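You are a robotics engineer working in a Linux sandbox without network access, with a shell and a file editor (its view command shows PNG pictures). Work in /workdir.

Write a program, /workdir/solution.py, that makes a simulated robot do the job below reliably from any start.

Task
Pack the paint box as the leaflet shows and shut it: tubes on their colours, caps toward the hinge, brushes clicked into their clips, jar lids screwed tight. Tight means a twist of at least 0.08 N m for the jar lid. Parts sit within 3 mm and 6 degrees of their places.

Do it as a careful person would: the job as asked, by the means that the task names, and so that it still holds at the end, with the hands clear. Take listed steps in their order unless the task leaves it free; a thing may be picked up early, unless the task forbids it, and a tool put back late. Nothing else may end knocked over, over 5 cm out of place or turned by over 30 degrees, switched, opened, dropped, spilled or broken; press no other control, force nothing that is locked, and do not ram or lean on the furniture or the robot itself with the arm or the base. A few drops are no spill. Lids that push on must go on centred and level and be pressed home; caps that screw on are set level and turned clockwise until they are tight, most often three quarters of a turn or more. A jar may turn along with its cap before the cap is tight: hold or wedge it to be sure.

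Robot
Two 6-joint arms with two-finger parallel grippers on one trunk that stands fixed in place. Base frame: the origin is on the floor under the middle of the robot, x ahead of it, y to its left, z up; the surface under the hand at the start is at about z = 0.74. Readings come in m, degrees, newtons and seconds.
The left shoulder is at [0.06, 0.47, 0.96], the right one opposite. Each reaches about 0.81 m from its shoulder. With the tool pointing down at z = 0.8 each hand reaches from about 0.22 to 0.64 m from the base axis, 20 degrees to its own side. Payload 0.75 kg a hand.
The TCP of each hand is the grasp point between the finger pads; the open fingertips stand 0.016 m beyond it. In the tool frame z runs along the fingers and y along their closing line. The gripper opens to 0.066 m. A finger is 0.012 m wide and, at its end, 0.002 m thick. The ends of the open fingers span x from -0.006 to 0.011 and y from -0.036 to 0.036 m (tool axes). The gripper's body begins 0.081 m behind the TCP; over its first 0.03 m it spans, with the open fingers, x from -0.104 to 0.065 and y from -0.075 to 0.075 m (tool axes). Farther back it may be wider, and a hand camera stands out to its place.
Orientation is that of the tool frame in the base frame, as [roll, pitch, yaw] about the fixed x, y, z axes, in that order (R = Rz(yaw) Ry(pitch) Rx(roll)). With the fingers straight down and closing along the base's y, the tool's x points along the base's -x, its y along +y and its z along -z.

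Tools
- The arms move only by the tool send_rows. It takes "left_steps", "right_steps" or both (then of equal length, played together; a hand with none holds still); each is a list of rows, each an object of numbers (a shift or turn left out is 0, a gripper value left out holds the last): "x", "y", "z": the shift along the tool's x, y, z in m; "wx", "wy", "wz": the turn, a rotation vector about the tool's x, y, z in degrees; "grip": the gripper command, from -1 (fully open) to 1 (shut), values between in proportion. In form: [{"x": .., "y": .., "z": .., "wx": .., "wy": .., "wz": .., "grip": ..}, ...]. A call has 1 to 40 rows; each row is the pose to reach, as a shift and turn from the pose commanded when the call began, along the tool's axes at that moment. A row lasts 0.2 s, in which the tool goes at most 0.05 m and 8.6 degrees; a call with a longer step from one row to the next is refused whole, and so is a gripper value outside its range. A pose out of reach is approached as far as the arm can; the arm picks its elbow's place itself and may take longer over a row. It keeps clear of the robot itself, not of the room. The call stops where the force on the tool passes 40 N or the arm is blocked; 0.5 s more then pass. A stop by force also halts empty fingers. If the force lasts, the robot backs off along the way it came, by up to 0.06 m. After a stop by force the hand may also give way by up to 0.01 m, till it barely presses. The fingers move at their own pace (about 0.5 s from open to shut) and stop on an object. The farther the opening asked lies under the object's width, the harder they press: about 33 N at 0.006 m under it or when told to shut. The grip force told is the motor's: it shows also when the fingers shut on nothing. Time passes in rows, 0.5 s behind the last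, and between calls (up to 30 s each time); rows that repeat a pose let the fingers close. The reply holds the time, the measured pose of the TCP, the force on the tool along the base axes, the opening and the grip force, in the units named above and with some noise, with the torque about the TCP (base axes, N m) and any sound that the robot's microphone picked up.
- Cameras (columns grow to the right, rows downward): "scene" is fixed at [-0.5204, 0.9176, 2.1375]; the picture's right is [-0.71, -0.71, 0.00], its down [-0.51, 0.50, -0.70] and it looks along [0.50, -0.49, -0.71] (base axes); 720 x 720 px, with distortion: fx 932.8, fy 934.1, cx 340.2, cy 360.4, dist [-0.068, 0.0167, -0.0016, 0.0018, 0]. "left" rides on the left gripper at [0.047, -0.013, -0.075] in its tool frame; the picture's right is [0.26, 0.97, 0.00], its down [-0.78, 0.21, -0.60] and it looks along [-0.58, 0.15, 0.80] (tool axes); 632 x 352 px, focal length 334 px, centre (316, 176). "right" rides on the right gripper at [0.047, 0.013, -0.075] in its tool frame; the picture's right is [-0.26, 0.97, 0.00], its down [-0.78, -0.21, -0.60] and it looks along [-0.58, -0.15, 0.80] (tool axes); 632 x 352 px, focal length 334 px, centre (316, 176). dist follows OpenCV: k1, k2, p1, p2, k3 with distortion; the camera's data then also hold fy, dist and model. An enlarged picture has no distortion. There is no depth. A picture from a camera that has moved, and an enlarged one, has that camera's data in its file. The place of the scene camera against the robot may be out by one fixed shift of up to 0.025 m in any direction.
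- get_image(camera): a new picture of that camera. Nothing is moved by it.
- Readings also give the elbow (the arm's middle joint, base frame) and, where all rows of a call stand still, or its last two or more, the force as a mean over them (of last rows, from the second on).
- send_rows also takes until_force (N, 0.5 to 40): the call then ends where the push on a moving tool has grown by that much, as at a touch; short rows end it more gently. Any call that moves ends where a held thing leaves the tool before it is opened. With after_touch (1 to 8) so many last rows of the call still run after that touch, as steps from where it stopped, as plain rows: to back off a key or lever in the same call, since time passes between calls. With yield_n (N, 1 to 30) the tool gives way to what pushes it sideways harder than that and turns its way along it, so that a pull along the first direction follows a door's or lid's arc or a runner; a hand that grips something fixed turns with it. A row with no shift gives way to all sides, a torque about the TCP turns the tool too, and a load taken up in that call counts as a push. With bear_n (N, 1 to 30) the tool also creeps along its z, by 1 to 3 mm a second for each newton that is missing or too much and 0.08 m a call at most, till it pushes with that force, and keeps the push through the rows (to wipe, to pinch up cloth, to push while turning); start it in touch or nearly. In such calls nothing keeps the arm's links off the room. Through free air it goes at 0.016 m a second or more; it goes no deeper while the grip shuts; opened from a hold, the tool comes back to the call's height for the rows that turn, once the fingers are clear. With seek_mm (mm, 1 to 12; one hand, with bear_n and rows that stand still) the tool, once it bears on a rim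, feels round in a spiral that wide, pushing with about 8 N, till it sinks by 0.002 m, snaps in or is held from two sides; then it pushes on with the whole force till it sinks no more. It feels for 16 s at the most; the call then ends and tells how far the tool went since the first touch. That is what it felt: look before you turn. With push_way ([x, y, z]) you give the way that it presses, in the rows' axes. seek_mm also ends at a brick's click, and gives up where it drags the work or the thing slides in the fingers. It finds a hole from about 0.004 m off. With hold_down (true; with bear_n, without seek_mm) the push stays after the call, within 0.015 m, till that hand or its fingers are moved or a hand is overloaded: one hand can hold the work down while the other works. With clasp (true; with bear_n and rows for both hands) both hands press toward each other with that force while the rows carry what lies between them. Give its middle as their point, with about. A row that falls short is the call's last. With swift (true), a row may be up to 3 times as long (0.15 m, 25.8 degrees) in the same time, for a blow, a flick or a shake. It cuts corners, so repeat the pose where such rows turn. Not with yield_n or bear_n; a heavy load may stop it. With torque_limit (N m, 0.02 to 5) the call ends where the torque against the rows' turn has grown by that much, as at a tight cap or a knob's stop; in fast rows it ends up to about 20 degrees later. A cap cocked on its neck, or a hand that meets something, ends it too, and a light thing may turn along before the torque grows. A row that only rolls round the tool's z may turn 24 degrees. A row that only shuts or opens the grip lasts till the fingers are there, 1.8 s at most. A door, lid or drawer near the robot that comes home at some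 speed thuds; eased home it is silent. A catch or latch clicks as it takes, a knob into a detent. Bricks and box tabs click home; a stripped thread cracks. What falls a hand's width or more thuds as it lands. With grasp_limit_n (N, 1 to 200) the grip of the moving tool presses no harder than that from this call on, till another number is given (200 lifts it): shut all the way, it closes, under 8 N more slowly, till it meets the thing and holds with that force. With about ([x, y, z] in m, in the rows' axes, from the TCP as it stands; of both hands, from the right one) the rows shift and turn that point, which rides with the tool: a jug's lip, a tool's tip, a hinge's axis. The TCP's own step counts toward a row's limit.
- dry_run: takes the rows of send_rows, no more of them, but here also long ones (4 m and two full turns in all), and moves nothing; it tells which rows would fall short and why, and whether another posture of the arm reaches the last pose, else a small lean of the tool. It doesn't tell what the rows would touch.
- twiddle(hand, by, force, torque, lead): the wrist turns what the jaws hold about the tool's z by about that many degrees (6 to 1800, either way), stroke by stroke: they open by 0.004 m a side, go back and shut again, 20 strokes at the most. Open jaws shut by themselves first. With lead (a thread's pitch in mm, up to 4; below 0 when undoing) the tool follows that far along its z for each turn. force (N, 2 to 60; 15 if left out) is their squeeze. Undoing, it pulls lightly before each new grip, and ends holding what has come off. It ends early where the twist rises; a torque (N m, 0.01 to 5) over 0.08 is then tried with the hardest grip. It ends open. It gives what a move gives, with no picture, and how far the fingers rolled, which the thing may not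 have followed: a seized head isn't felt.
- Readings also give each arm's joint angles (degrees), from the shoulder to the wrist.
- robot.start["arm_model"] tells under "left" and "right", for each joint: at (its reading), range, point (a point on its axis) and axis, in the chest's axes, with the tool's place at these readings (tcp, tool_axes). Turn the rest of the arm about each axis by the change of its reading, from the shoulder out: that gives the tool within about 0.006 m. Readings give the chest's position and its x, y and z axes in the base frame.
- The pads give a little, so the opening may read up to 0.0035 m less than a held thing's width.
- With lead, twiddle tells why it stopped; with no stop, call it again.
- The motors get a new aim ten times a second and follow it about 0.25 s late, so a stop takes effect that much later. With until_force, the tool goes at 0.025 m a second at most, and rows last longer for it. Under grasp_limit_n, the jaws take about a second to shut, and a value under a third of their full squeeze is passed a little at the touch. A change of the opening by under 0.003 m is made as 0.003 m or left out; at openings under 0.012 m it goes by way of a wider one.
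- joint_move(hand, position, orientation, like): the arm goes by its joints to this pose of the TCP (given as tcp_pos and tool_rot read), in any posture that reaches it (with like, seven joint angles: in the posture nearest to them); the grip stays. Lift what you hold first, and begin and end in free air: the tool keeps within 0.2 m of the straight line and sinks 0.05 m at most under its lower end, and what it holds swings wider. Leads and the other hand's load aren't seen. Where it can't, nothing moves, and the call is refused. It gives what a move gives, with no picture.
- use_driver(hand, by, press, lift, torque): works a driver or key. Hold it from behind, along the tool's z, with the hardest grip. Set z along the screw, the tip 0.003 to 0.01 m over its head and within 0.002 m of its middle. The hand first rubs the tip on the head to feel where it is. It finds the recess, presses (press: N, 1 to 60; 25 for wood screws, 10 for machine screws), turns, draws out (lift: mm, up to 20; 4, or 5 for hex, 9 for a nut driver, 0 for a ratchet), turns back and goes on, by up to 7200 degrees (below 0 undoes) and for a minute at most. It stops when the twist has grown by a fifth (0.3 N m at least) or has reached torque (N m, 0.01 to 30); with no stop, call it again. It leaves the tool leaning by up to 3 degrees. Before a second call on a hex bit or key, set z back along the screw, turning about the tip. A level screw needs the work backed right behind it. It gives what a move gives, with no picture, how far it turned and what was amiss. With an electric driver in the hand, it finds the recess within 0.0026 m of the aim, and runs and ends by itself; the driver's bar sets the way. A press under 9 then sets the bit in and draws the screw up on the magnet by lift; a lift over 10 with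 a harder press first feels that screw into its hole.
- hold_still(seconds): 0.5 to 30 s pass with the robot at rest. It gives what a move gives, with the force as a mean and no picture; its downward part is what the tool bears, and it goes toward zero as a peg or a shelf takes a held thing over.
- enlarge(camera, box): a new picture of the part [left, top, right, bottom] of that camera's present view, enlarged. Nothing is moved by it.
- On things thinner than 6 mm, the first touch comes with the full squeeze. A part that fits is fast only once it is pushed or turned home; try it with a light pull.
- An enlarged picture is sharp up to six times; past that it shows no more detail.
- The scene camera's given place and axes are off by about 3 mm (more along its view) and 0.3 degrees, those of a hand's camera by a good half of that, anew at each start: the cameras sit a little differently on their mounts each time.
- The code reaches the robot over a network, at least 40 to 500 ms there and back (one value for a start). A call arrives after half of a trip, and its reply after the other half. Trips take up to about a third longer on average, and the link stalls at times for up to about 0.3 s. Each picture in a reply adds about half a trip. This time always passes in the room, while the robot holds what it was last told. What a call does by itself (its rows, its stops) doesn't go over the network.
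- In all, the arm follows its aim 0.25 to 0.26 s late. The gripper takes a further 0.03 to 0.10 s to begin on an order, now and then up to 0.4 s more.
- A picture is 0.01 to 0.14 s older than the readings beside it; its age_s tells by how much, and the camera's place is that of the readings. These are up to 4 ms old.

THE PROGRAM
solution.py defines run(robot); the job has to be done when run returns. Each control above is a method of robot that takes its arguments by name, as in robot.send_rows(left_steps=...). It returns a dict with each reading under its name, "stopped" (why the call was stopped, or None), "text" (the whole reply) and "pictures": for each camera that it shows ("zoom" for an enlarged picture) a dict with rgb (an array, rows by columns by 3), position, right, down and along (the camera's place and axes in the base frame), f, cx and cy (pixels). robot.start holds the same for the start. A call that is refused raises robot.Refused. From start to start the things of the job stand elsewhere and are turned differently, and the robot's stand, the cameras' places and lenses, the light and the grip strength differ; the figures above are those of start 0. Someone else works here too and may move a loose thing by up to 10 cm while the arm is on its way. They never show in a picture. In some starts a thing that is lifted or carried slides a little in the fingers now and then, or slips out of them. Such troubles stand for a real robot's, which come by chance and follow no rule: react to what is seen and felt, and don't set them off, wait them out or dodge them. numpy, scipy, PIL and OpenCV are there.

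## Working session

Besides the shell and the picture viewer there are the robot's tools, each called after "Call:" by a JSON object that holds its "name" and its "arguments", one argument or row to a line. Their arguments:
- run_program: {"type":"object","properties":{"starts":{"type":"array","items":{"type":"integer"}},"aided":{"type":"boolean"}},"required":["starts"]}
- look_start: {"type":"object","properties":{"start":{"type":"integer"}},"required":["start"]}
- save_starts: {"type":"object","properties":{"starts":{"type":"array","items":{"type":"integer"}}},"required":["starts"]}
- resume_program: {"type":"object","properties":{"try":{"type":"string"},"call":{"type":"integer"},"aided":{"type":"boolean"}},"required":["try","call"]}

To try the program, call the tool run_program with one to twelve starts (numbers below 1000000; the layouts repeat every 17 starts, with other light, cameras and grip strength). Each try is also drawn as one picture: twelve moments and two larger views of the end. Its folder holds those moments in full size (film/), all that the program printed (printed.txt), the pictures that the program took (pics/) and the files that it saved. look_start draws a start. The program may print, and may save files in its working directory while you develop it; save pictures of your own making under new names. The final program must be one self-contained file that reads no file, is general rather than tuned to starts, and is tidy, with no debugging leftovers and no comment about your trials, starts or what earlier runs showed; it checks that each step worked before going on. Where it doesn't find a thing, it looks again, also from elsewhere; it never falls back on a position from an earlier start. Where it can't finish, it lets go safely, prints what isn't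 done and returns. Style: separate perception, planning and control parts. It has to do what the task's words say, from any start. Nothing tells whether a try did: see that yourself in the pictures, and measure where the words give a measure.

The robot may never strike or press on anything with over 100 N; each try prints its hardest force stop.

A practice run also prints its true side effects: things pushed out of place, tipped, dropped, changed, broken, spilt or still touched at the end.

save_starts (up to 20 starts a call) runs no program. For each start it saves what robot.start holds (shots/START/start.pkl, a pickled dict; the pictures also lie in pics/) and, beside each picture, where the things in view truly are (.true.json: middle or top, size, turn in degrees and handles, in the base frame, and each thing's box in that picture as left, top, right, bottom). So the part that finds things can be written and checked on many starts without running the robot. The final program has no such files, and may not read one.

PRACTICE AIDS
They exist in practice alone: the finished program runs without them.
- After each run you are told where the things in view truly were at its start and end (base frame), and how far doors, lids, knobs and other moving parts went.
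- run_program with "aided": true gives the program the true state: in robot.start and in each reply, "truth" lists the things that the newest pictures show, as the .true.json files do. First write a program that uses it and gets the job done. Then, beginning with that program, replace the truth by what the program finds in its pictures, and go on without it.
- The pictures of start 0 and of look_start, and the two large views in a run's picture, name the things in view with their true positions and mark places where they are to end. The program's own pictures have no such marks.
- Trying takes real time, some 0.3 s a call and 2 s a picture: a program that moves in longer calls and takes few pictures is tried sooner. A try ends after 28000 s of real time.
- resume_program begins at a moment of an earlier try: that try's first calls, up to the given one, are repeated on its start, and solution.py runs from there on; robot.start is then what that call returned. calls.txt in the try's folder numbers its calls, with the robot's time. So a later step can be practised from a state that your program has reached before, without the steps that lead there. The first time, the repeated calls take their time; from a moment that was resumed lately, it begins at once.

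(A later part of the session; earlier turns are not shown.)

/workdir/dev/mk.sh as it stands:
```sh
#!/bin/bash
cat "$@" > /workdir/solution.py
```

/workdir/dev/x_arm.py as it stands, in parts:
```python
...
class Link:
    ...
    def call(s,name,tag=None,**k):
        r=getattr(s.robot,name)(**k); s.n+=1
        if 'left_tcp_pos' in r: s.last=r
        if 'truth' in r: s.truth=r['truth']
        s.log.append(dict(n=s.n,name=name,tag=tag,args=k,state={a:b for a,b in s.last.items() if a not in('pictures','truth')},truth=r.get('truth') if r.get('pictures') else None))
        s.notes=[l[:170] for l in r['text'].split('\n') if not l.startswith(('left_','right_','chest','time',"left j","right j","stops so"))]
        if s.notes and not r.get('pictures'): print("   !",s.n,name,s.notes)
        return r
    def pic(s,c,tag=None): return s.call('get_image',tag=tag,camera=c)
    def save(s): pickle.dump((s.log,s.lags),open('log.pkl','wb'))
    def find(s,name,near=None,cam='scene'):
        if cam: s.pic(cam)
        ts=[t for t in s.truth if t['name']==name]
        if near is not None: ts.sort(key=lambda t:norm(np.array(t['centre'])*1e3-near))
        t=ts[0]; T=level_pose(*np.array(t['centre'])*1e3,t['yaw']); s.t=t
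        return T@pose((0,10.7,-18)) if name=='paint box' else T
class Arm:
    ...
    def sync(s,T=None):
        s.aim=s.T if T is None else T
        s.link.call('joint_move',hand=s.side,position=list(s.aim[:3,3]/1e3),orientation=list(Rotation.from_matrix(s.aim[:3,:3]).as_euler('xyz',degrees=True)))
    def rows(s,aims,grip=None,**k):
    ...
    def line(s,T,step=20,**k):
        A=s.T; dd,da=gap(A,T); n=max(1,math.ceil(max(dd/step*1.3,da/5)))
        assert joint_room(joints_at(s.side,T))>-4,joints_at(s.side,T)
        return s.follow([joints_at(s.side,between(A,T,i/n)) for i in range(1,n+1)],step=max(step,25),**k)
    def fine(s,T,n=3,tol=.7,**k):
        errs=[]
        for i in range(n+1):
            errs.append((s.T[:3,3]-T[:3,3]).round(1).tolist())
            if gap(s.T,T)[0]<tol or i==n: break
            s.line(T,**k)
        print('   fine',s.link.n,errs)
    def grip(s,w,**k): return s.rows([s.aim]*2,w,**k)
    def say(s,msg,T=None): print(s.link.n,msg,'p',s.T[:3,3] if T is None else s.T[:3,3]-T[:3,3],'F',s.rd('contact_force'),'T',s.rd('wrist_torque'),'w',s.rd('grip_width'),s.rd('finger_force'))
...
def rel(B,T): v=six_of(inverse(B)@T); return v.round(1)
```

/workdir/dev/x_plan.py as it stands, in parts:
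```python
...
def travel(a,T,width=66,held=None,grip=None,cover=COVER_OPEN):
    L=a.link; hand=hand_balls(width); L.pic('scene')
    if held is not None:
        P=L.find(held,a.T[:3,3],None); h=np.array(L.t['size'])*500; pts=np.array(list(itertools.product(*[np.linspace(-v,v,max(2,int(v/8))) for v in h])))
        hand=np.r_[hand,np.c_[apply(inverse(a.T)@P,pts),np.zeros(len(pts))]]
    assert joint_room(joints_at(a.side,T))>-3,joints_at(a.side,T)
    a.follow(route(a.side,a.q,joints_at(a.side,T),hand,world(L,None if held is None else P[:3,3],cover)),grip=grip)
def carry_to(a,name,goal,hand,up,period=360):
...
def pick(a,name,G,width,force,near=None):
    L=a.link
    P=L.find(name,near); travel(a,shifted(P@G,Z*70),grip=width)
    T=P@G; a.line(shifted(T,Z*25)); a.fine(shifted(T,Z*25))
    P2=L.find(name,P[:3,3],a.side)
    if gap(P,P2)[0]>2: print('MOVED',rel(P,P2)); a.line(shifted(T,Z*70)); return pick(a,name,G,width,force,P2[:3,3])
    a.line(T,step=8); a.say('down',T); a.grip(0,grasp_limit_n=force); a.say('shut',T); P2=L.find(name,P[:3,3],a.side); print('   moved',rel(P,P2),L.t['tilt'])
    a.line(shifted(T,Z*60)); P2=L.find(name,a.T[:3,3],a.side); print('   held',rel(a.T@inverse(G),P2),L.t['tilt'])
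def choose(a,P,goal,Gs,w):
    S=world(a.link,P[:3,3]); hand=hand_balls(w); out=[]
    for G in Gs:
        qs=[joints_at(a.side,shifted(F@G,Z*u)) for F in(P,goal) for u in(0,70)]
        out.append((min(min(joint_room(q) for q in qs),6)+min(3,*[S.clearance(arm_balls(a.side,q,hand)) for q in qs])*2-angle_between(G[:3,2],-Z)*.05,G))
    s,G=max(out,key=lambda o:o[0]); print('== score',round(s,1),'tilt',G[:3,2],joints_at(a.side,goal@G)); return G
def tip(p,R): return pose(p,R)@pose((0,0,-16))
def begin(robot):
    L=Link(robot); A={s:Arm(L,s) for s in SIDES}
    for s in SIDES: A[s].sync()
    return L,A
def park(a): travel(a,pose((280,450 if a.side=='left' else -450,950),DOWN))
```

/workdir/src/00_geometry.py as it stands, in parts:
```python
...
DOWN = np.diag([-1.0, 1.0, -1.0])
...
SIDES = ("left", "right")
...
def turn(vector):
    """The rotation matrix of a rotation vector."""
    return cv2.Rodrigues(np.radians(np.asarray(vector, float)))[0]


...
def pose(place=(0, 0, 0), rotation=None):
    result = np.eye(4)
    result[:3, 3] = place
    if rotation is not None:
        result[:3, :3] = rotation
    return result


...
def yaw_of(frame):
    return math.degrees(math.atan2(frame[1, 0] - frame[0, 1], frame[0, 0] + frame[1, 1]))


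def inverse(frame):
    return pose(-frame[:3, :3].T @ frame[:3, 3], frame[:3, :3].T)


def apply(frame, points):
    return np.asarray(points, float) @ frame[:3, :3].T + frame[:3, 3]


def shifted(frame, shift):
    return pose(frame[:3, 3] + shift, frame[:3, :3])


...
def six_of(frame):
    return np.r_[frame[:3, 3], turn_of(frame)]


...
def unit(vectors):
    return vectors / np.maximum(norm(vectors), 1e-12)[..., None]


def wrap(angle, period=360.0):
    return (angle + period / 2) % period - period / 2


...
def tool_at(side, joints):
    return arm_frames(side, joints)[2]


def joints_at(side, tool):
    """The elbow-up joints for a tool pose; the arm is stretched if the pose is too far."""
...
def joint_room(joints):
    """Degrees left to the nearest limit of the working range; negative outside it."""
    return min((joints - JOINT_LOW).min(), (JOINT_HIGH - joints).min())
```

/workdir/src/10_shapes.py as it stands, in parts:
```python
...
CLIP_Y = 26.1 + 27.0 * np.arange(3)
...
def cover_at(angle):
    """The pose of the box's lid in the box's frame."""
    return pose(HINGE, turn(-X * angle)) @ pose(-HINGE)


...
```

View /workdir/tmp/k.png

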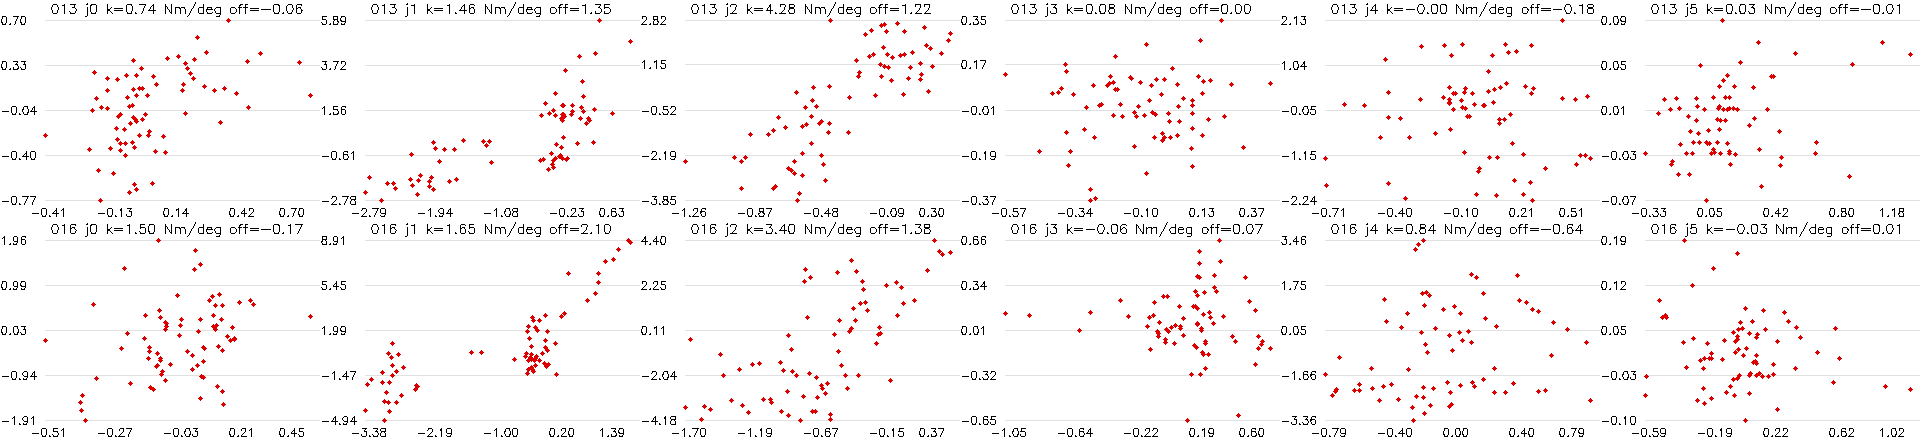

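```bash
cd /workdir; cat >> dev/x_plan.py <<'E'
KJ=np.array([.75,4.6,3.96,.175,.65,.18])
def jac(side,q):
    T=tool_at(side,q); return np.array([(tool_at(side,q+e*.01)[:3,3]-T[:3,3])/1e3/np.radians(.01) for e in np.eye(6)]).T
def press(a,base,f0,f1,n=3):
    J=jac(a.side,a.q); return a.rows([tool_at(a.side,base+J.T@(np.array(f0)+(np.array(f1)-np.array(f0))*min(1,i/n))/KJ) for i in range(1,n+2)])
def where(a,name,goal,msg):
    L=a.link; P=L.find(name,goal[:3,3],a.side); print('  ',msg,rel(goal,P),L.t['tilt'],L.t['foot_top_z']); return P
E
cat > dev/x4.py <<'E'
def run(robot):
    L,A=begin(robot)
    try:
        for s in SIDES: park(A[s])
        a=A['right']; box=lambda:L.find('paint box',cam=None)
        name='red paint brush'; P=L.find(name); seat=pose((-27,CLIP_Y[0],24.5)); goal=box()@seat
        G=choose(a,P,goal,[tip((0,0,-2.5),turn(X*roll)@turn(Y*p)@turn(Z*y)@DOWN) for y in(0,180) for p in(0,15,25) for roll in(0,8)],14)
        pick(a,name,G,26,200); T=carry_to(a,name,box()@seat,inverse(G),10)
        for off in(3,2,1,0):
            U=shifted(T,goal[:3,0]*off); a.line(shifted(U,Z*7)); a.line(U,step=5,learn=False); base=joints_at(a.side,a.aim); f=0
            for g in(4,8,16):
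                r=press(a,base,-Z*f,-Z*g); f=g; a.say(f'off {off} press {g}',T)
                if 'snap' in r['text']: break
            where(a,name,box()@seat,'in'); press(a,base,-Z*f,0*Z)
            if 'snap' in r['text']: break
        a.grip(18); a.line(shifted(T,Z*70)); where(a,name,box()@seat,'end')
        for name,seat,offs,zt in(('tack tin',pose((117,55,27)),(2.2,1.4,.7,0),5),('wax jar',pose((117,-67,26)),(2.2,1.4,.7,0),-3),('wax jar',pose((117,-14,26)),(-2.5,),-3)):
            P=L.find(name,np.array([300,-400,750])); goal=box()@seat
            if name=='wax jar':
                k=round(wrap(yaw_of(goal)-yaw_of(P)+40)/90); Q=turn(Z*-90*k); Gs=[tip((0,0,zt),turn(Z*y)@DOWN) for y in(0,180)]
            else: Q=np.eye(3); Gs=[tip((0,0,zt),turn(Y*r)@turn(X*p)@turn(Z*y)@DOWN) for y in(90,-90) for p in(0,8,16) for r in(0,)]
            G=choose(a,P@pose(rotation=Q.T),goal,Gs,40)
            pick(a,name,pose(rotation=Q.T)@G,52,20,P[:3,3]); T=carry_to(a,name,box()@seat,inverse(G),16,90)
            for off in offs:
                U=shifted(T,goal[:3,1]*off); a.line(shifted(U,Z*19)); a.line(shifted(U,Z*14)); a.fine(shifted(U,Z*13),n=4)
                if len(offs)==1:
                    a.line(shifted(U,Z*11)); r=a.rows([a.aim]*3,bear_n=8,seek_mm=5); a.say('seek',T); a.aim=a.T
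                else: a.line(shifted(U,Z*4),step=3,learn=False); a.say(f'off {off} down',T)
                where(a,name,box()@seat,'in')
                if a.T[2,3]-T[2,3]<8: break
            a.line(shifted(a.T,Z*(T[2,3]-a.T[2,3]-1)),learn=False); a.grip(40); a.line(shifted(a.T,Z*70)); where(a,name,box()@seat,'end'); a.sync()
        for y in(-67,-14):
            name='jar lid'; P=L.find(name,np.array([200,-400,750])); seat=pose((117,y,8+36+5)); goal=box()@seat; P=pose(P[:3,3],goal[:3,:3]); G=tip((0,0,-2),turn(Z*0)@DOWN)
            pick(a,name,inverse(L.find(name,P[:3,3],None))@P@G,52,15,P[:3,3]); T=carry_to(a,name,box()@seat,inverse(G),6,1)
            a.line(shifted(T,-Z*10),step=3,learn=False); a.say('lid down',T); where(a,name,goal,'on'); a.say('',T); print(a.q)
            for i in range(2):
                r=L.call('twiddle',hand='right',by=540,force=20,torque=.12,lead=3); a.say('twiddled',T); where(a,name,goal,'tw'); print(a.q)
            a.aim=a.T; a.grip(50); a.line(shifted(a.T,Z*70)); where(a,name,goal,'end'); a.sync()
    finally: L.save()
E
dev/mk.sh src/00_geometry.py src/10_shapes.py dev/x_arm.py dev/x_plan.py dev/x4.py; sed -i 's/l\[:170\]/l[:330]/' solution.py; python3 -c "import solution"
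```

```text
(no output)
```

Call:
{"name": "run_program", "arguments": {
  "starts": [12],
  "aided": true
}}

```text
start 12: the program ran to its end; ended at 401 s after 225 calls; force stops 0; side effects: none; picture: runs/017_start12/film.png
truly, at the start (base frame, m): paint box middle [0.365, 0.074, 0.758], turned -88.0 degrees; white paint tube middle [0.475, 0.276, 0.749], turned 85.0 degrees; yellow paint tube middle [0.418, 0.38, 0.749], turned 34.0 degrees; orange paint tube middle [0.67, 0.205, 0.749], turned 138.0 degrees; red paint tube middle [0.273, 0.345, 0.749], turned 79.0 degrees; purple paint tube middle [0.316, 0.284, 0.749], turned 91.0 degrees; blue paint tube middle [0.37, 0.542, 0.749], turned 99.0 degrees; green paint tube middle [0.27, 0.489, 0.749], turned 177.0 degrees; wax jar middle [0.538, -0.27, 0.758], turned -81.0 degrees; wax jar middle [0.32, -0.278, 0.758], turned -111.0 degrees; tack tin middle [0.412, -0.335, 0.759], turned 166.0 degrees; red paint brush middle [0.397, -0.199, 0.756], turned 9.0 degrees; blue paint brush middle [0.386, -0.133, 0.756], turned 9.0 degrees; black paint brush middle [0.392, -0.166, 0.757], turned 9.0 degrees; jar lid middle [0.285, -0.334, 0.745], turned 3.0 degrees; jar lid middle [0.241, -0.255, 0.745], turned 28.0 degrees
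truly, at the end (base frame, m): paint box middle [0.364, 0.071, 0.758], turned -87.0 degrees; white paint tube middle [0.475, 0.276, 0.749], turned 85.0 degrees; yellow paint tube middle [0.418, 0.38, 0.749], turned 34.0 degrees; orange paint tube middle [0.67, 0.205, 0.749], turned 138.0 degrees; red paint tube middle [0.273, 0.345, 0.749], turned 79.0 degrees; purple paint tube middle [0.316, 0.284, 0.749], turned 91.0 degrees; blue paint tube middle [0.37, 0.542, 0.749], turned 99.0 degrees; green paint tube middle [0.27, 0.489, 0.749], turned 177.0 degrees; wax jar middle [0.368, -0.049, 0.771], turned -87.0 degrees; wax jar middle [0.314, -0.048, 0.766], turned -178.0 degrees; tack tin middle [0.436, -0.042, 0.767], turned -88.0 degrees; red paint brush middle [0.4, 0.1, 0.765], turned -87.0 degrees; blue paint brush middle [0.389, -0.132, 0.757], turned 2.0 degrees; black paint brush middle [0.392, -0.166, 0.757], turned 9.0 degrees; jar lid middle [0.314, -0.048, 0.785], turned 78.0 degrees; jar lid middle [0.541, -0.132, 0.745], turned -153.0 degrees
truly, parts that move: paint box lid turns from 0 (shut) to 105 (open) degrees: 105 at the start, 105 to 105 on the way, 105 at the end
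 [0.5, -0.0, -0.4]]
   over [-0.18  0.11  1.  ] 0 1
184 lid down p [-0.62  0.39 -3.1 ] F [-3.8, -7.1, 12.5] T [-0.19, 0.14, 0.0] w 0.0336 13.9
   on [-0.9 -0.8 -1.   0.   0.  90. ] 7 [0.781, 0.796]
185  p [-0.62  0.39 -3.1 ] F [-3.8, -7.1, 12.5] T [-0.19, 0.14, 0.0] w 0.0336 13.9
[ 59.44  39.63  81.7    0.    58.67 147.64]
   ! 186 twiddle ['fingers rolled: 81.0', 'strokes: 4', 'stopped: the arm has no room for the strokes']
186 twiddled p [ 0.38 -1.01 -5.2 ] F [2.1, 2.2, 0.5] T [0.15, -0.12, 0.1] w 0.0327 17.1
   tw [ 0.1  0.2 -2.   0.   0.  15. ] 1 [0.781, 0.792]
[ 59.08  40.11  81.25   0.49  59.28 146.53]
   ! 188 twiddle ['fingers rolled: 194.0', 'strokes: 5', 'stopped: the grip shut on nothing']
188 twiddled p [-2.22  2.39 -9.3 ] F [-4.4, -2.0, 4.3] T [-0.12, 0.18, 0.15] w 0.0327 17.7
   tw [ -0.8   2.2  -4.    0.    0.  165. ] 1 [0.779, 0.791]
[59.24 41.24 80.    1.35 60.12 78.54]
   end [  0.1   1.2  -4.    0.    0.  165. ] 0 [0.779, 0.79]
   fine 201 [[-0.5, -0.9, -0.1], [-0.5, -1.3, -0.5], [-0.1, -0.8, 0.4], [-0.5, 0.3, -2.1]]
   ! 203 send_rows ["right hand out of reach, approached as far as the arm can: row 4 (row 4: the arm would meet the robot's body; short by 0.006 m and 0.0 degrees)"]
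203 down p [-0.2  0.2  5.5] F [0.8, 2.8, 4.3] T [-0.21, 0.15, -0.02] w 0.0525 0.1
204 shut p [-0.2  0.   5. ] F [1.4, 4.5, 7.4] T [-0.21, 0.2, -0.03] w 0.0324 13.0
   moved [0. 0. 0. 0. 0. 0.] 0
   held [ 0.6 -0.6 -3.8 -0.3 -0.1 -0.1] 0
   over [-3.21 -3.04 -1.  ] 0 1
   fine 214 [[3.2, 3.0, 1.0], [-0.2, -0.5, -1.3], [0.1, -0.8, -1.6], [0.0, -0.5, 0.2]]
   over [-0.21 -0.04  0.  ] 0 5
216 lid down p [1.21 1.14 3.3 ] F [2.0, 0.7, 23.8] T [-0.48, 0.61, 0.0] w 0.0324 12.1
   on [ -1.    1.3   4.    0.    0.  116. ] 7 [0.785, 0.801]
217  p [1.21 1.14 3.3 ] F [2.0, 0.7, 23.8] T [-0.48, 0.61, 0.0] w 0.0324 12.1
[ 54.47  43.35  71.75  -0.11  63.56 142.23]
   ! 218 twiddle ['fingers rolled: 0.0', 'strokes: 0', 'stopped: the grip shut on nothing']
218 twiddled p [-0.89  8.04 -5.8 ] F [3.4, 4.0, 1.7] T [-0.19, 0.11, -0.03] w 0.0 26.0
   tw [  2.2 -50.9  -4.    0.    0.  166. ] 0 [0.779, 0.79]
[54.57 46.63 67.32  1.39 66.96 94.11]
   ! 220 twiddle ['fingers rolled: 0.0', 'strokes: 0', 'stopped: the jaws are shut, and hold nothing']
220 twiddled p [-0.89  8.04 -5.9 ] F [2.9, 4.4, 3.2] T [-0.13, 0.15, 0.0] w 0.0 25.8
   tw [  2.2 -50.9  -4.    0.    0.  166. ] 0 [0.779, 0.79]
[54.57 46.64 67.32  1.39 66.95 94.11]
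   end [  2.2 -50.9  -4.    0.    0.  166. ] 0 [0.779, 0.79]
```

```bash
cd /workdir; head -c -1400 runs/017_start12/printed.txt | grep -v "fine\|over\|moved\|shut p"
```

```text
== score 8.7 tilt [-0.42  0.13 -0.9 ] [ 56.58  60.96  47.97  11.27  46.68 136.83]
14 down p [-0.39 -0.96 -0.46] F [-7.0, -3.8, 4.4] T [-0.17, 0.22, 0.08] w 0.0261 0.1
   held [ 0.7 -1.  -0.  -0.1  0.1 -0.5] 2
28 off 3 press 4 p [ 0.06 -3.07  0.6 ] F [-10.3, -15.3, 7.2] T [0.36, -0.09, -0.08] w 0.006 33.2
29 off 3 press 8 p [ 0.16 -3.07  0.5 ] F [5.5, 8.2, 11.0] T [0.18, 0.07, -0.05] w 0.006 33.4
30 off 3 press 16 p [-0.14 -4.37 -0.8 ] F [10.0, 18.1, 14.2] T [0.08, 0.1, -0.02] w 0.006 32.9
   in [ 3.2 -0.9  0.5  0.   0.   0. ] 8 [0.761, 0.769]
35 off 2 press 4 p [ 0.36 -2.27 -1.  ] F [2.6, 3.1, 4.8] T [-0.27, 0.22, 0.07] w 0.006 32.6
36 off 2 press 8 p [ 0.36 -2.37 -1.2 ] F [3.3, 7.2, 9.1] T [0.32, 0.02, -0.05] w 0.006 32.5
   ! 37 send_rows ['heard: snap']
37 off 2 press 16 p [-0.14 -3.67 -1.9 ] F [-2.9, -1.9, 13.8] T [0.52, -0.21, -0.11] w 0.006 33.1
   in [2.3 0.1 0.5 0.  0.  1. ] 7 [0.761, 0.769]
   end [0.3 0.2 0.5 0.  0.  1. ] 7 [0.761, 0.769]
== score 7.1 tilt [ 0.  0. -1.] [  48.96   56.22   51.02    0.     72.76 -133.04]
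52 down p [ 1.5 -1.1  1. ] F [2.7, 1.7, 4.6] T [-0.08, 0.28, 0.01] w 0.0519 0.0
   held [-0.3 -0.9  0.9 -0.   0.3 -0.9] 0
70 off 2.2 down p [ 4.26  3.24 11.3 ] F [-12.2, -14.9, 6.2] T [-0.27, 0.16, -0.02] w 0.0333 19.9
   in [-3.5  4.4 11.   0.   0.   0. ] 1 [0.759, 0.798]
77 off 1.4 down p [ 1.96 -0.16  5.3 ] F [-4.4, -3.8, 2.5] T [-0.19, 0.07, 0.07] w 0.0333 19.3
   in [0.4 1.2 5.  0.  0.  0. ] 1 [0.753, 0.792]
   end [-0.6  1.3  0.   0.   0.   0. ] 0 [0.748, 0.786]
== score 12.0 tilt [ 0.  0. -1.] [ 59.3   41.43  82.22   0.    56.35 147.3 ]
93 down p [1.4 0.4 0.9] F [0.8, 2.0, 4.2] T [-0.2, 0.24, 0.04] w 0.0522 0.1
   held [-0.3 -0.8  1.1  0.1  0.  -0.7] 0
110 off 2.2 down p [ 2.78  2.19 11.4 ] F [-4.8, -9.8, 11.4] T [0.22, 0.15, 0.0] w 0.0333 19.3
   in [ -2.8   3.3  11.    0.    0.  -89. ] 0 [0.759, 0.796]
118 off 1.4 down p [1.98 0.09 4.9 ] F [1.4, -0.8, 4.6] T [-0.32, 0.19, -0.03] w 0.0333 19.4
   in [ -0.8   2.2   5.    0.    0.  -90. ] 1 [0.752, 0.789]
   end [  0.2   2.2   0.    0.    0.  -90. ] 0 [0.748, 0.784]
== score 12.0 tilt [ 0.  0. -1.] [ 54.42  46.81  71.56   0.    61.63 142.42]
132 down p [-0.4  0.  -0.7] F [-0.3, -1.1, 3.3] T [-0.1, 0.24, 0.07] w 0.0522 0.2
   held [ 0.1  0.   1.7  0.3 -0.1 -0.1] 0
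   ! 155 send_rows ['the right tool went since the first touch: [0.0025, -0.0037, -0.005]', 'stopped in row 3 (right hand): it sank and bears again, or is held from two sides; the commanded pose is now the measured one']
155 seek p [ 2.11 -2.26  6.5 ] F [-6.6, -10.8, -0.3] T [0.2, -0.15, 0.03] w 0.0333 18.8
   in [2.  2.1 8.  0.  0.  0. ] 18 [0.752, 0.797]
   end [1.  1.2 5.  0.  0.  0. ] 22 [0.748, 0.795]
171 down p [-1.  -0.4 -0.7] F [2.6, 1.9, 4.6] T [-0.17, 0.25, 0.02] w 0.0522 0.1
   held [ 0.2 -0.1  1.9  0.2 -0.  -0.1] 0
184 lid down p [-0.62  0.39 -3.1 ] F [-3.8, -7.1, 12.5] T [-0.19, 0.14, 0.0] w 0.0336 13.9
   on [-0.9 -0.8 -1.   0.   0.  90. ] 7 [0.781, 0.796]
185  p [-0.62  0.39 -3.1 ] F [-3.8, -7.1, 12.5] T [-0.19, 0.14, 0.0] w 0.0336 13.9
[ 59.44  39.63  81.7    0.    58.67 147.64]
   ! 186 twiddle ['fingers rolled: 81.0', 'strokes: 4', 'stopped: the arm has no room for the strokes']
186 twiddled p [ 0.38 -1.01 -5.2 ] F [2.1, 2.2, 0.5] T [0.15, -0.12, 0.1] w 0.0327 17.1
   tw [ 0.1  0.2 -2.   0.   0.  15. ] 1 [0.781, 0.792]
[ 59.08  40.11  81.25   0.49  59.28 146.53]
   ! 188 twiddle ['fingers rolled: 194.0', 'strokes: 5', 'stopped: the grip shut on nothing']
188 twiddled p [-2.22  2.39 -9.3 ] F [-4.4, -2.0, 4.3] T [-0.12, 0.18, 0.15] w 0.0327 17.7
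   tw [ -0.8   2.2  -4.    0.    0.  165. ] 1 [0.779, 0.791]
[59.24 41.24 80.    1.35 60.12 78.54]
   end [  0.1   1.2  -4.    0.    0.  165. ] 0 [0.779, 0.79]
   ! 203 send_rows ["right hand out of reach, ap
```

```bash
cd /workdir
cat > dev/x5.py <<'E'
import re
def lidnow(L):
    L.pic('scene'); return [t['now'] for t in L.truth if 'now' in t]
def cover_tool(B,ang,depth,w,rho=195):
    C=B@cover_at(ang); E=apply(C,(-148,111.3-rho,36)); z=B[:3,:3]@unit(np.array([1,0,-1.])); radial=-C[:3,1]
    y=unit(np.cross(z,radial)); y*=np.sign(y@C[:3,2])
    return [pose(E+y*w/2+z*(depth-16),np.c_[np.cross(y*s,z),y*s,z]) for s in(1,-1)]
def run(robot):
    L,A=begin(robot)
    try:
        for s in SIDES: park(A[s])
        a=A['right']; a.grip(52); first=True
        for y in(-100,-250,-400,-550):
            out=[]
            for x in(200,230,260):
                for yaw in(0,90,180,-90):
                    T=pose((x,y,745),turn(Z*yaw)@DOWN)
                    if abs(joints_at('right',T)[5])>170: out.append('--'); continue
                    v=six_of(inverse(a.aim)@T); r=robot.dry_run(right_steps=[dict(zip(('x','y','z','wx','wy','wz'),map(float,np.r_[v[:3]/1e3,v[3:]])))])
                    m=re.search(r'short by ([\d.]+)',r['text']); out.append((m.group(1)[2:]+('b' if 'body' in r['text'] else '')) if m else 'ok')
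                    if m and first: print(r['text'][:400],[k for k in r]); first=False
                out.append('|')
            print(y,*out)
        a=A['left']; box=lambda:L.find('paint box'); B=box()
        G=choose(a,B,B,[tip((7,-16,10.5),turn(Z*y)@DOWN) for y in(90,-90)],50)
        travel(a,shifted(B@G,Z*70),grip=50); a.line(shifted(B@G,Z*20)); B2=box(); print(rel(B,B2)); a.fine(shifted(B@G,Z*15)); a.line(B@G,step=6); a.say('down',B@G); a.grip(0,grasp_limit_n=200); a.say('shut',B@G); hand=inverse(box())@a.T
        for d in((40,30,0),(40,60,-30),(40,60,-75),(40,60,-10),(-20,0,0)):
            goal=pose(B[:3,3]+(d[0],d[1],0),turn(Z*d[2])@B[:3,:3]); T=goal@hand; a.line(T,step=12,learn=False); print('drag',d,rel(goal,box()),rel(T,a.T),L.t['tilt']); a.say('',T)
            for i in range(2):
                q=joints_at('left',a.aim)+(joints_at('left',T)-a.q)*.9; q0=joints_at('left',a.aim); a.rows([tool_at('left',q0+(q-q0)*min(1,k/4)) for k in range(1,6)]); print('   again',rel(goal,box()),rel(T,a.T))
        a.rows([tool_at('left',a.q+a.th[:,0])]*2); a.grip(46); a.line(shifted(a.T,Z*70)); B=box(); print('left at',rel(goal,B))
        k=int(np.argmax([min(joint_room(joints_at('left',cover_tool(B,g,14,50)[k])) for g in(105,50,0)) for k in(0,1)]))
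        for kk in(0,1): print([joints_at('left',cover_tool(B,g,14,50)[kk]).round() for g in(105,0)])
        travel(a,cover_tool(B,105,-45,50)[k]@pose((0,0,0)),grip=60)
        def to(ang,depth,w,play=0,n=1):
            T=cover_tool(B,ang,depth,w-2*play)[k]; a.line(T,step=12,grip=w,learn=False); a.say(f'ang {ang} now {lidnow(L)}',T)
        to(105,-15,60,18); to(105,18,60,18); to(105,18,36,6)
        for ang,w in((95,36),(85,36),(75,38),(65,44),(50,56),(30,60),(15,62),(7,62)): to(ang,16,w)
        to(4,9,62); to(2.5,4,62); to(1.2,0,62); to(1,-6,62); to(1,-40,62)
        B=box(); T=B@tip((-20,-85,60),turn(Z*90)@DOWN); travel(a,shifted(T,Z*30),grip=10,cover=0); a.line(shifted(T,Z*1)); base=joints_at('left',a.aim); f=0
        for g in(5,12,20,28):
            press(a,base,-Z*f,-Z*g); f=g; a.say(f'press {g} {lidnow(L)}',T)
        a.line(shifted(T,Z*60),learn=False); print(lidnow(L))
    finally: L.save()
E
dev/mk.sh src/00_geometry.py src/10_shapes.py dev/x_arm.py dev/x_plan.py dev/x5.py; python3 -c "import solution"
```

```text
(no output)
```

Call:
{"name": "run_program", "arguments": {
  "starts": [12],
  "aided": true
}}

```text
start 12: the program crashed; ended at 77 s after 117 calls; force stops 0; side effects: pochade lid is still touched; picture: runs/018_start12/film.png
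truly, at the start (base frame, m): paint box middle [0.365, 0.074, 0.758], turned -88.0 degrees; white paint tube middle [0.475, 0.276, 0.749], turned 85.0 degrees; yellow paint tube middle [0.418, 0.38, 0.749], turned 34.0 degrees; orange paint tube middle [0.67, 0.205, 0.749], turned 138.0 degrees; red paint tube middle [0.273, 0.345, 0.749], turned 79.0 degrees; purple paint tube middle [0.316, 0.284, 0.749], turned 91.0 degrees; blue paint tube middle [0.37, 0.542, 0.749], turned 99.0 degrees; green paint tube middle [0.27, 0.489, 0.749], turned 177.0 degrees; wax jar middle [0.538, -0.27, 0.758], turned -81.0 degrees; wax jar middle [0.32, -0.278, 0.758], turned -111.0 degrees; tack tin middle [0.412, -0.335, 0.759], turned 166.0 degrees; red paint brush middle [0.397, -0.199, 0.756], turned 9.0 degrees; blue paint brush middle [0.386, -0.133, 0.756], turned 9.0 degrees; black paint brush middle [0.392, -0.166, 0.757], turned 9.0 degrees; jar lid middle [0.285, -0.334, 0.745], turned 3.0 degrees; jar lid middle [0.241, -0.255, 0.745], turned 28.0 degrees
truly, at the end (base frame, m): paint box middle [0.35, 0.072, 0.758], turned -90.0 degrees; white paint tube middle [0.501, 0.301, 0.749], turned 42.0 degrees; yellow paint tube middle [0.418, 0.38, 0.749], turned 39.0 degrees; orange paint tube middle [0.67, 0.205, 0.749], turned 138.0 degrees; red paint tube middle [0.273, 0.346, 0.749], turned 84.0 degrees; purple paint tube middle [0.324, 0.313, 0.749], turned 109.0 degrees; blue paint tube middle [0.37, 0.542, 0.749], turned 99.0 degrees; green paint tube middle [0.27, 0.489, 0.749], turned 177.0 degrees; wax jar middle [0.538, -0.27, 0.758], turned -81.0 degrees; wax jar middle [0.32, -0.278, 0.758], turned -111.0 degrees; tack tin middle [0.412, -0.335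, 0.759], turned 166.0 degrees; red paint brush middle [0.397, -0.199, 0.756], turned 9.0 degrees; blue paint brush middle [0.386, -0.133, 0.756], turned 9.0 degrees; black paint brush middle [0.392, -0.166, 0.757], turned 9.0 degrees; jar lid middle [0.285, -0.334, 0.745], turned 3.0 degrees; jar lid middle [0.241, -0.255, 0.745], turned 28.0 degrees
 -0.3  0.2  5. ] 0
37  p [-2.48 -0.64 -0.4 ] F [-5.1, 4.2, 3.0] T [0.36, 0.09, -1.09] w 0.045 33.0
   again [ 10.8   0.1   0.    0.    0.  -22. ] [ 1.5 -2.3  0.5 -0.1  0.  -0.1]
   again [ 10.8   0.1   0.    0.    0.  -22. ] [ 1.3 -2.5  0.4 -0.1  0.  -0.6]
drag (-20, 0, 0) [-0.9 10.   0.   0.   0.  -4. ] [-1.8  3.4  2.8 -0.5  0.1  1.1] 0
43  p [ 1.7  3.5 -2.8] F [-4.6, 8.8, 1.0] T [-0.12, -0.21, -0.37] w 0.0372 33.2
   again [-0.9  9.   0.   0.   0.  -4. ] [-1.   2.4  2.5 -0.4  0.1  0.9]
   again [ 2.6  5.9  0.   0.   0.  -2. ] [ 2.8 -1.6  2.1  0.   0.3 -0.6]
left at [ 2.5  4.9  0.   0.   0.  -2. ]
[array([-12.,  32.,  75., -47.,  70.,  73.]), array([ -30.,   20.,  142., -101.,   39., -115.])]
[array([ -12.,   32.,   75.,  -47.,   70., -107.]), array([ -30.,   20.,  142., -101.,   39.,   65.])]
55 ang 105 now [] p [ 0.91  0.77 -1.67] F [14.6, -1.4, 0.5] T [0.03, 0.17, -0.21] w 0.0594 0.0
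57 ang 105 now [] p [-0.19  1.81 -0.03] F [1.8, 1.2, 3.5] T [0.04, 0.22, -0.24] w 0.0594 0.0
59 ang 105 now [] p [-0.39  1.41 -0.33] F [-12.0, 2.5, -0.9] T [-0.05, -0.22, 0.21] w 0.0354 0.0
61 ang 95 now [] p [ 1.34  3.04 -2.9 ] F [14.2, -1.1, -0.8] T [0.06, 0.19, -0.23] w 0.0357 0.2
63 ang 85 now [] p [ 1.53  2.66 -1.82] F [13.7, -1.6, -1.2] T [0.04, 0.21, -0.15] w 0.0357 0.8
65 ang 75 now [] p [ 1.1   2.06 -1.82] F [11.7, -1.9, -0.9] T [0.0, 0.19, -0.19] w 0.0387 0.5
67 ang 65 now [] p [ 0.44  0.66 -0.79] F [10.8, -2.0, -1.3] T [0.04, 0.19, -0.22] w 0.0438 0.3
69 ang 50 now [] p [ 0.7   0.94 -0.22] F [9.0, -2.3, -2.2] T [0.04, 0.23, -0.22] w 0.0558 0.5
Traceback (most recent call last):
  File "solution.py", line 418, in run
    for ang,w in((95,36),(85,36),(75,38),(65,44),(50,56),(30,60),(15,62),(7,62)): to(ang,16,w)
                                                                                  ~~^^^^^^^^^^
  File "solution.py", line 416, in to
    T=cover_tool(B,ang,depth,w-2*play)[k]; a.line(T,step=12,grip=w,learn=False); a.say(f'ang {ang} now {lidnow(L)}',T)
                                           ~~~~~~^^^^^^^^^^^^^^^^^^^^^^^^^^^^^^
  File "solution.py", line 284, in line
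    assert joint_room(joints_at(s.side,T))>-4,joints_at(s.side,T)
           ^^^^^^^^^^^^^^^^^^^^^^^^^^^^^^^^^^
AssertionError: [ -26.74    4.11  133.15  -68.71   42.67 -175.61]
```

```bash
cd /workdir; head -c -1400 runs/018_start12/printed.txt | cut -c1-420
```

```text
right hand would fall short: row 1 (row 1: the arm would meet the robot's body; short by 0.044 m and 0.0 degrees; no clear posture reaches the last pose from here; it does with the tool turned by [0.0, 30.0, 0.0] degrees about the base axes) ['stopped', 'text', 'right hand would fall short', 'truth', 'pictures']
-100 044b 134b 131b 133b | 038b 04b ok 04b | ok ok ok ok |
-250 034b 096b 094b 096b | 029b 028b ok 028b | ok ok ok ok |
-400 051b 073b 088b 084b | 023b 028b 031b 054b | ok ok 016b ok |
-550 08b 093b 077b 082b | 024b 063b 059b 024b | ok ok 043b ok |
== score 12.0 tilt [ 0.  0. -1.] [-53.35  44.36  79.24   0.    56.4  -55.35]
[0. 0. 0. 0. 0. 0.]
   fine 14 [[-0.2, 0.9, 5.6], [-0.2, 0.7, 0.1], [-0.1, 0.4, 0.2]]
15 down p [ 0.25 -0.22  0.2 ] F [1.0, -2.1, 3.3] T [0.25, 0.14, 0.0] w 0.0501 0.0
16 shut p [ 0.15 -0.42  0.1 ] F [0.9, 0.3, 6.7] T [0.11, 0.11, -0.12] w 0.036 32.8
drag (40, 30, 0) [  5.6 -12.2   0.    0.    0.    0. ] [ 9.  -5.3  2.3  0.4  0.7  1.5] 0
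19  p [-8.8 -5.6 -2.3] F [-11.4, 3.7, 3.2] T [-0.06, 0.01, -0.13] w 0.036 32.4
   again [-4.3 -1.9  0.   0.   0.   1. ] [-3.2  4.6  2.4 -0.6  0.2  0.6]
   again [-4.4  0.1  0.   0.   0.   2. ] [-5.   3.9  2.1 -0.5 -0.3 -0.1]
drag (40, 60, -30) [-3.  -7.6  0.   0.   0.  15. ] [ 0.5  0.2  2.3  0.2  0.3 -2.1] 0
25  p [-0.3  0.4 -2.3] F [8.1, -9.7, -6.5] T [0.36, 0.06, 0.57] w 0.0384 33.8
   again [-5.4 -6.7  0.   0.   0.  13. ] [ 0.4  2.7  2.   0.1  0.1 -0.6]
   again [-5.9 -7.   0.   0.   0.  11. ] [ 0.6  4.   1.3 -0.2  0.2  0.3]
drag (40, 60, -75) [-13.7 -10.6   0.    0.    0.   29. ] [ 4.1  6.2 -1.   0.2  0.1 -3.5] 0
31  p [4.81 5.69 1.  ] F [4.4, -0.7, -5.2] T [0.09, -0.23, 0.79] w 0.0441 32.5
   again [-9.9 -7.9  0.   0.   0.  23. ] [ 2.8  4.7 -1.2 -0.1 -0.1 -0.2]
   again [-6.  -3.5  0.   0.   0.  20. ] [-0.   0.4 -1.7 -0.3 -0.1  0.3]
drag (40, 60, -10) [ 10.8  -1.4   0.    0.    0.  -27. ] [ 2.4 -1.   0.4 -0.3  0.2  5. ] 0
37  p [-2.48 -0.64 -0.4 ] F [-5.1, 4.2, 3.0] T [0.36, 0.09, -1.09] w 0.045 33.0
   again [ 10.8   0.1   0.    0.    0.  -22. ] [ 1.5 -2.3  0.5 -0.1  0.  -0.1]
   again [ 10.8   0.1   0.    0.    0.  -22. ] [ 1.3 -2.5  0.4 -0.1  0.  -0.6]
drag (-20, 0, 0) [-0.9 10.   0.   0.   0.  -4. ] [-1.8  3.4  2.8 -0.5  0.1  1.1] 0
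43  p [ 1.7  3.5 -2.8] F [-4.6, 8.8, 1.0] T [-0.12, -0.21, -0.37] w 0.0372 33.2
   again [-0.9  9.   0.   0.   0.  -4. ] [-1.   2.4  2.5 -0.4  0.1  0.9]
   again [ 2.6  5.9  0.   0.   0.  -2. ] [ 2.8 -1.6  2.1  0.   0.3 -0.6]
left at [ 2.5  4.9  0.   0.   0.  -2. ]
[array([-12.,  32.,  75., -47.,  70.,  73.]), array([ -30.,   20.,  142., -101.,   39., -115.])]
[array([ -12.,   32.,   75.,  -47.,   70., -107.]), array([ -30.,   20.,  142., -101.,   39.,   65.])]
55 ang 105 now [] p [ 0.91  0.77 -1.67] F [14.6, -1.4, 0.5] T [0.03, 0.17, -0.21] w 0.0594 0.0
57 ang 105 now [] p [-0.19  1.81 -0.03] F [1.8, 1.2, 3.5] T [0.04, 0.22, -0.24] w 0.0594 0.0
59 ang 105 now [] p [-0.39  1.41 -0.33] F [-12.0, 2.5, -0.9] T [-0.05, -0.22, 0.21] w 0.0354 0.0
61 ang 95
```

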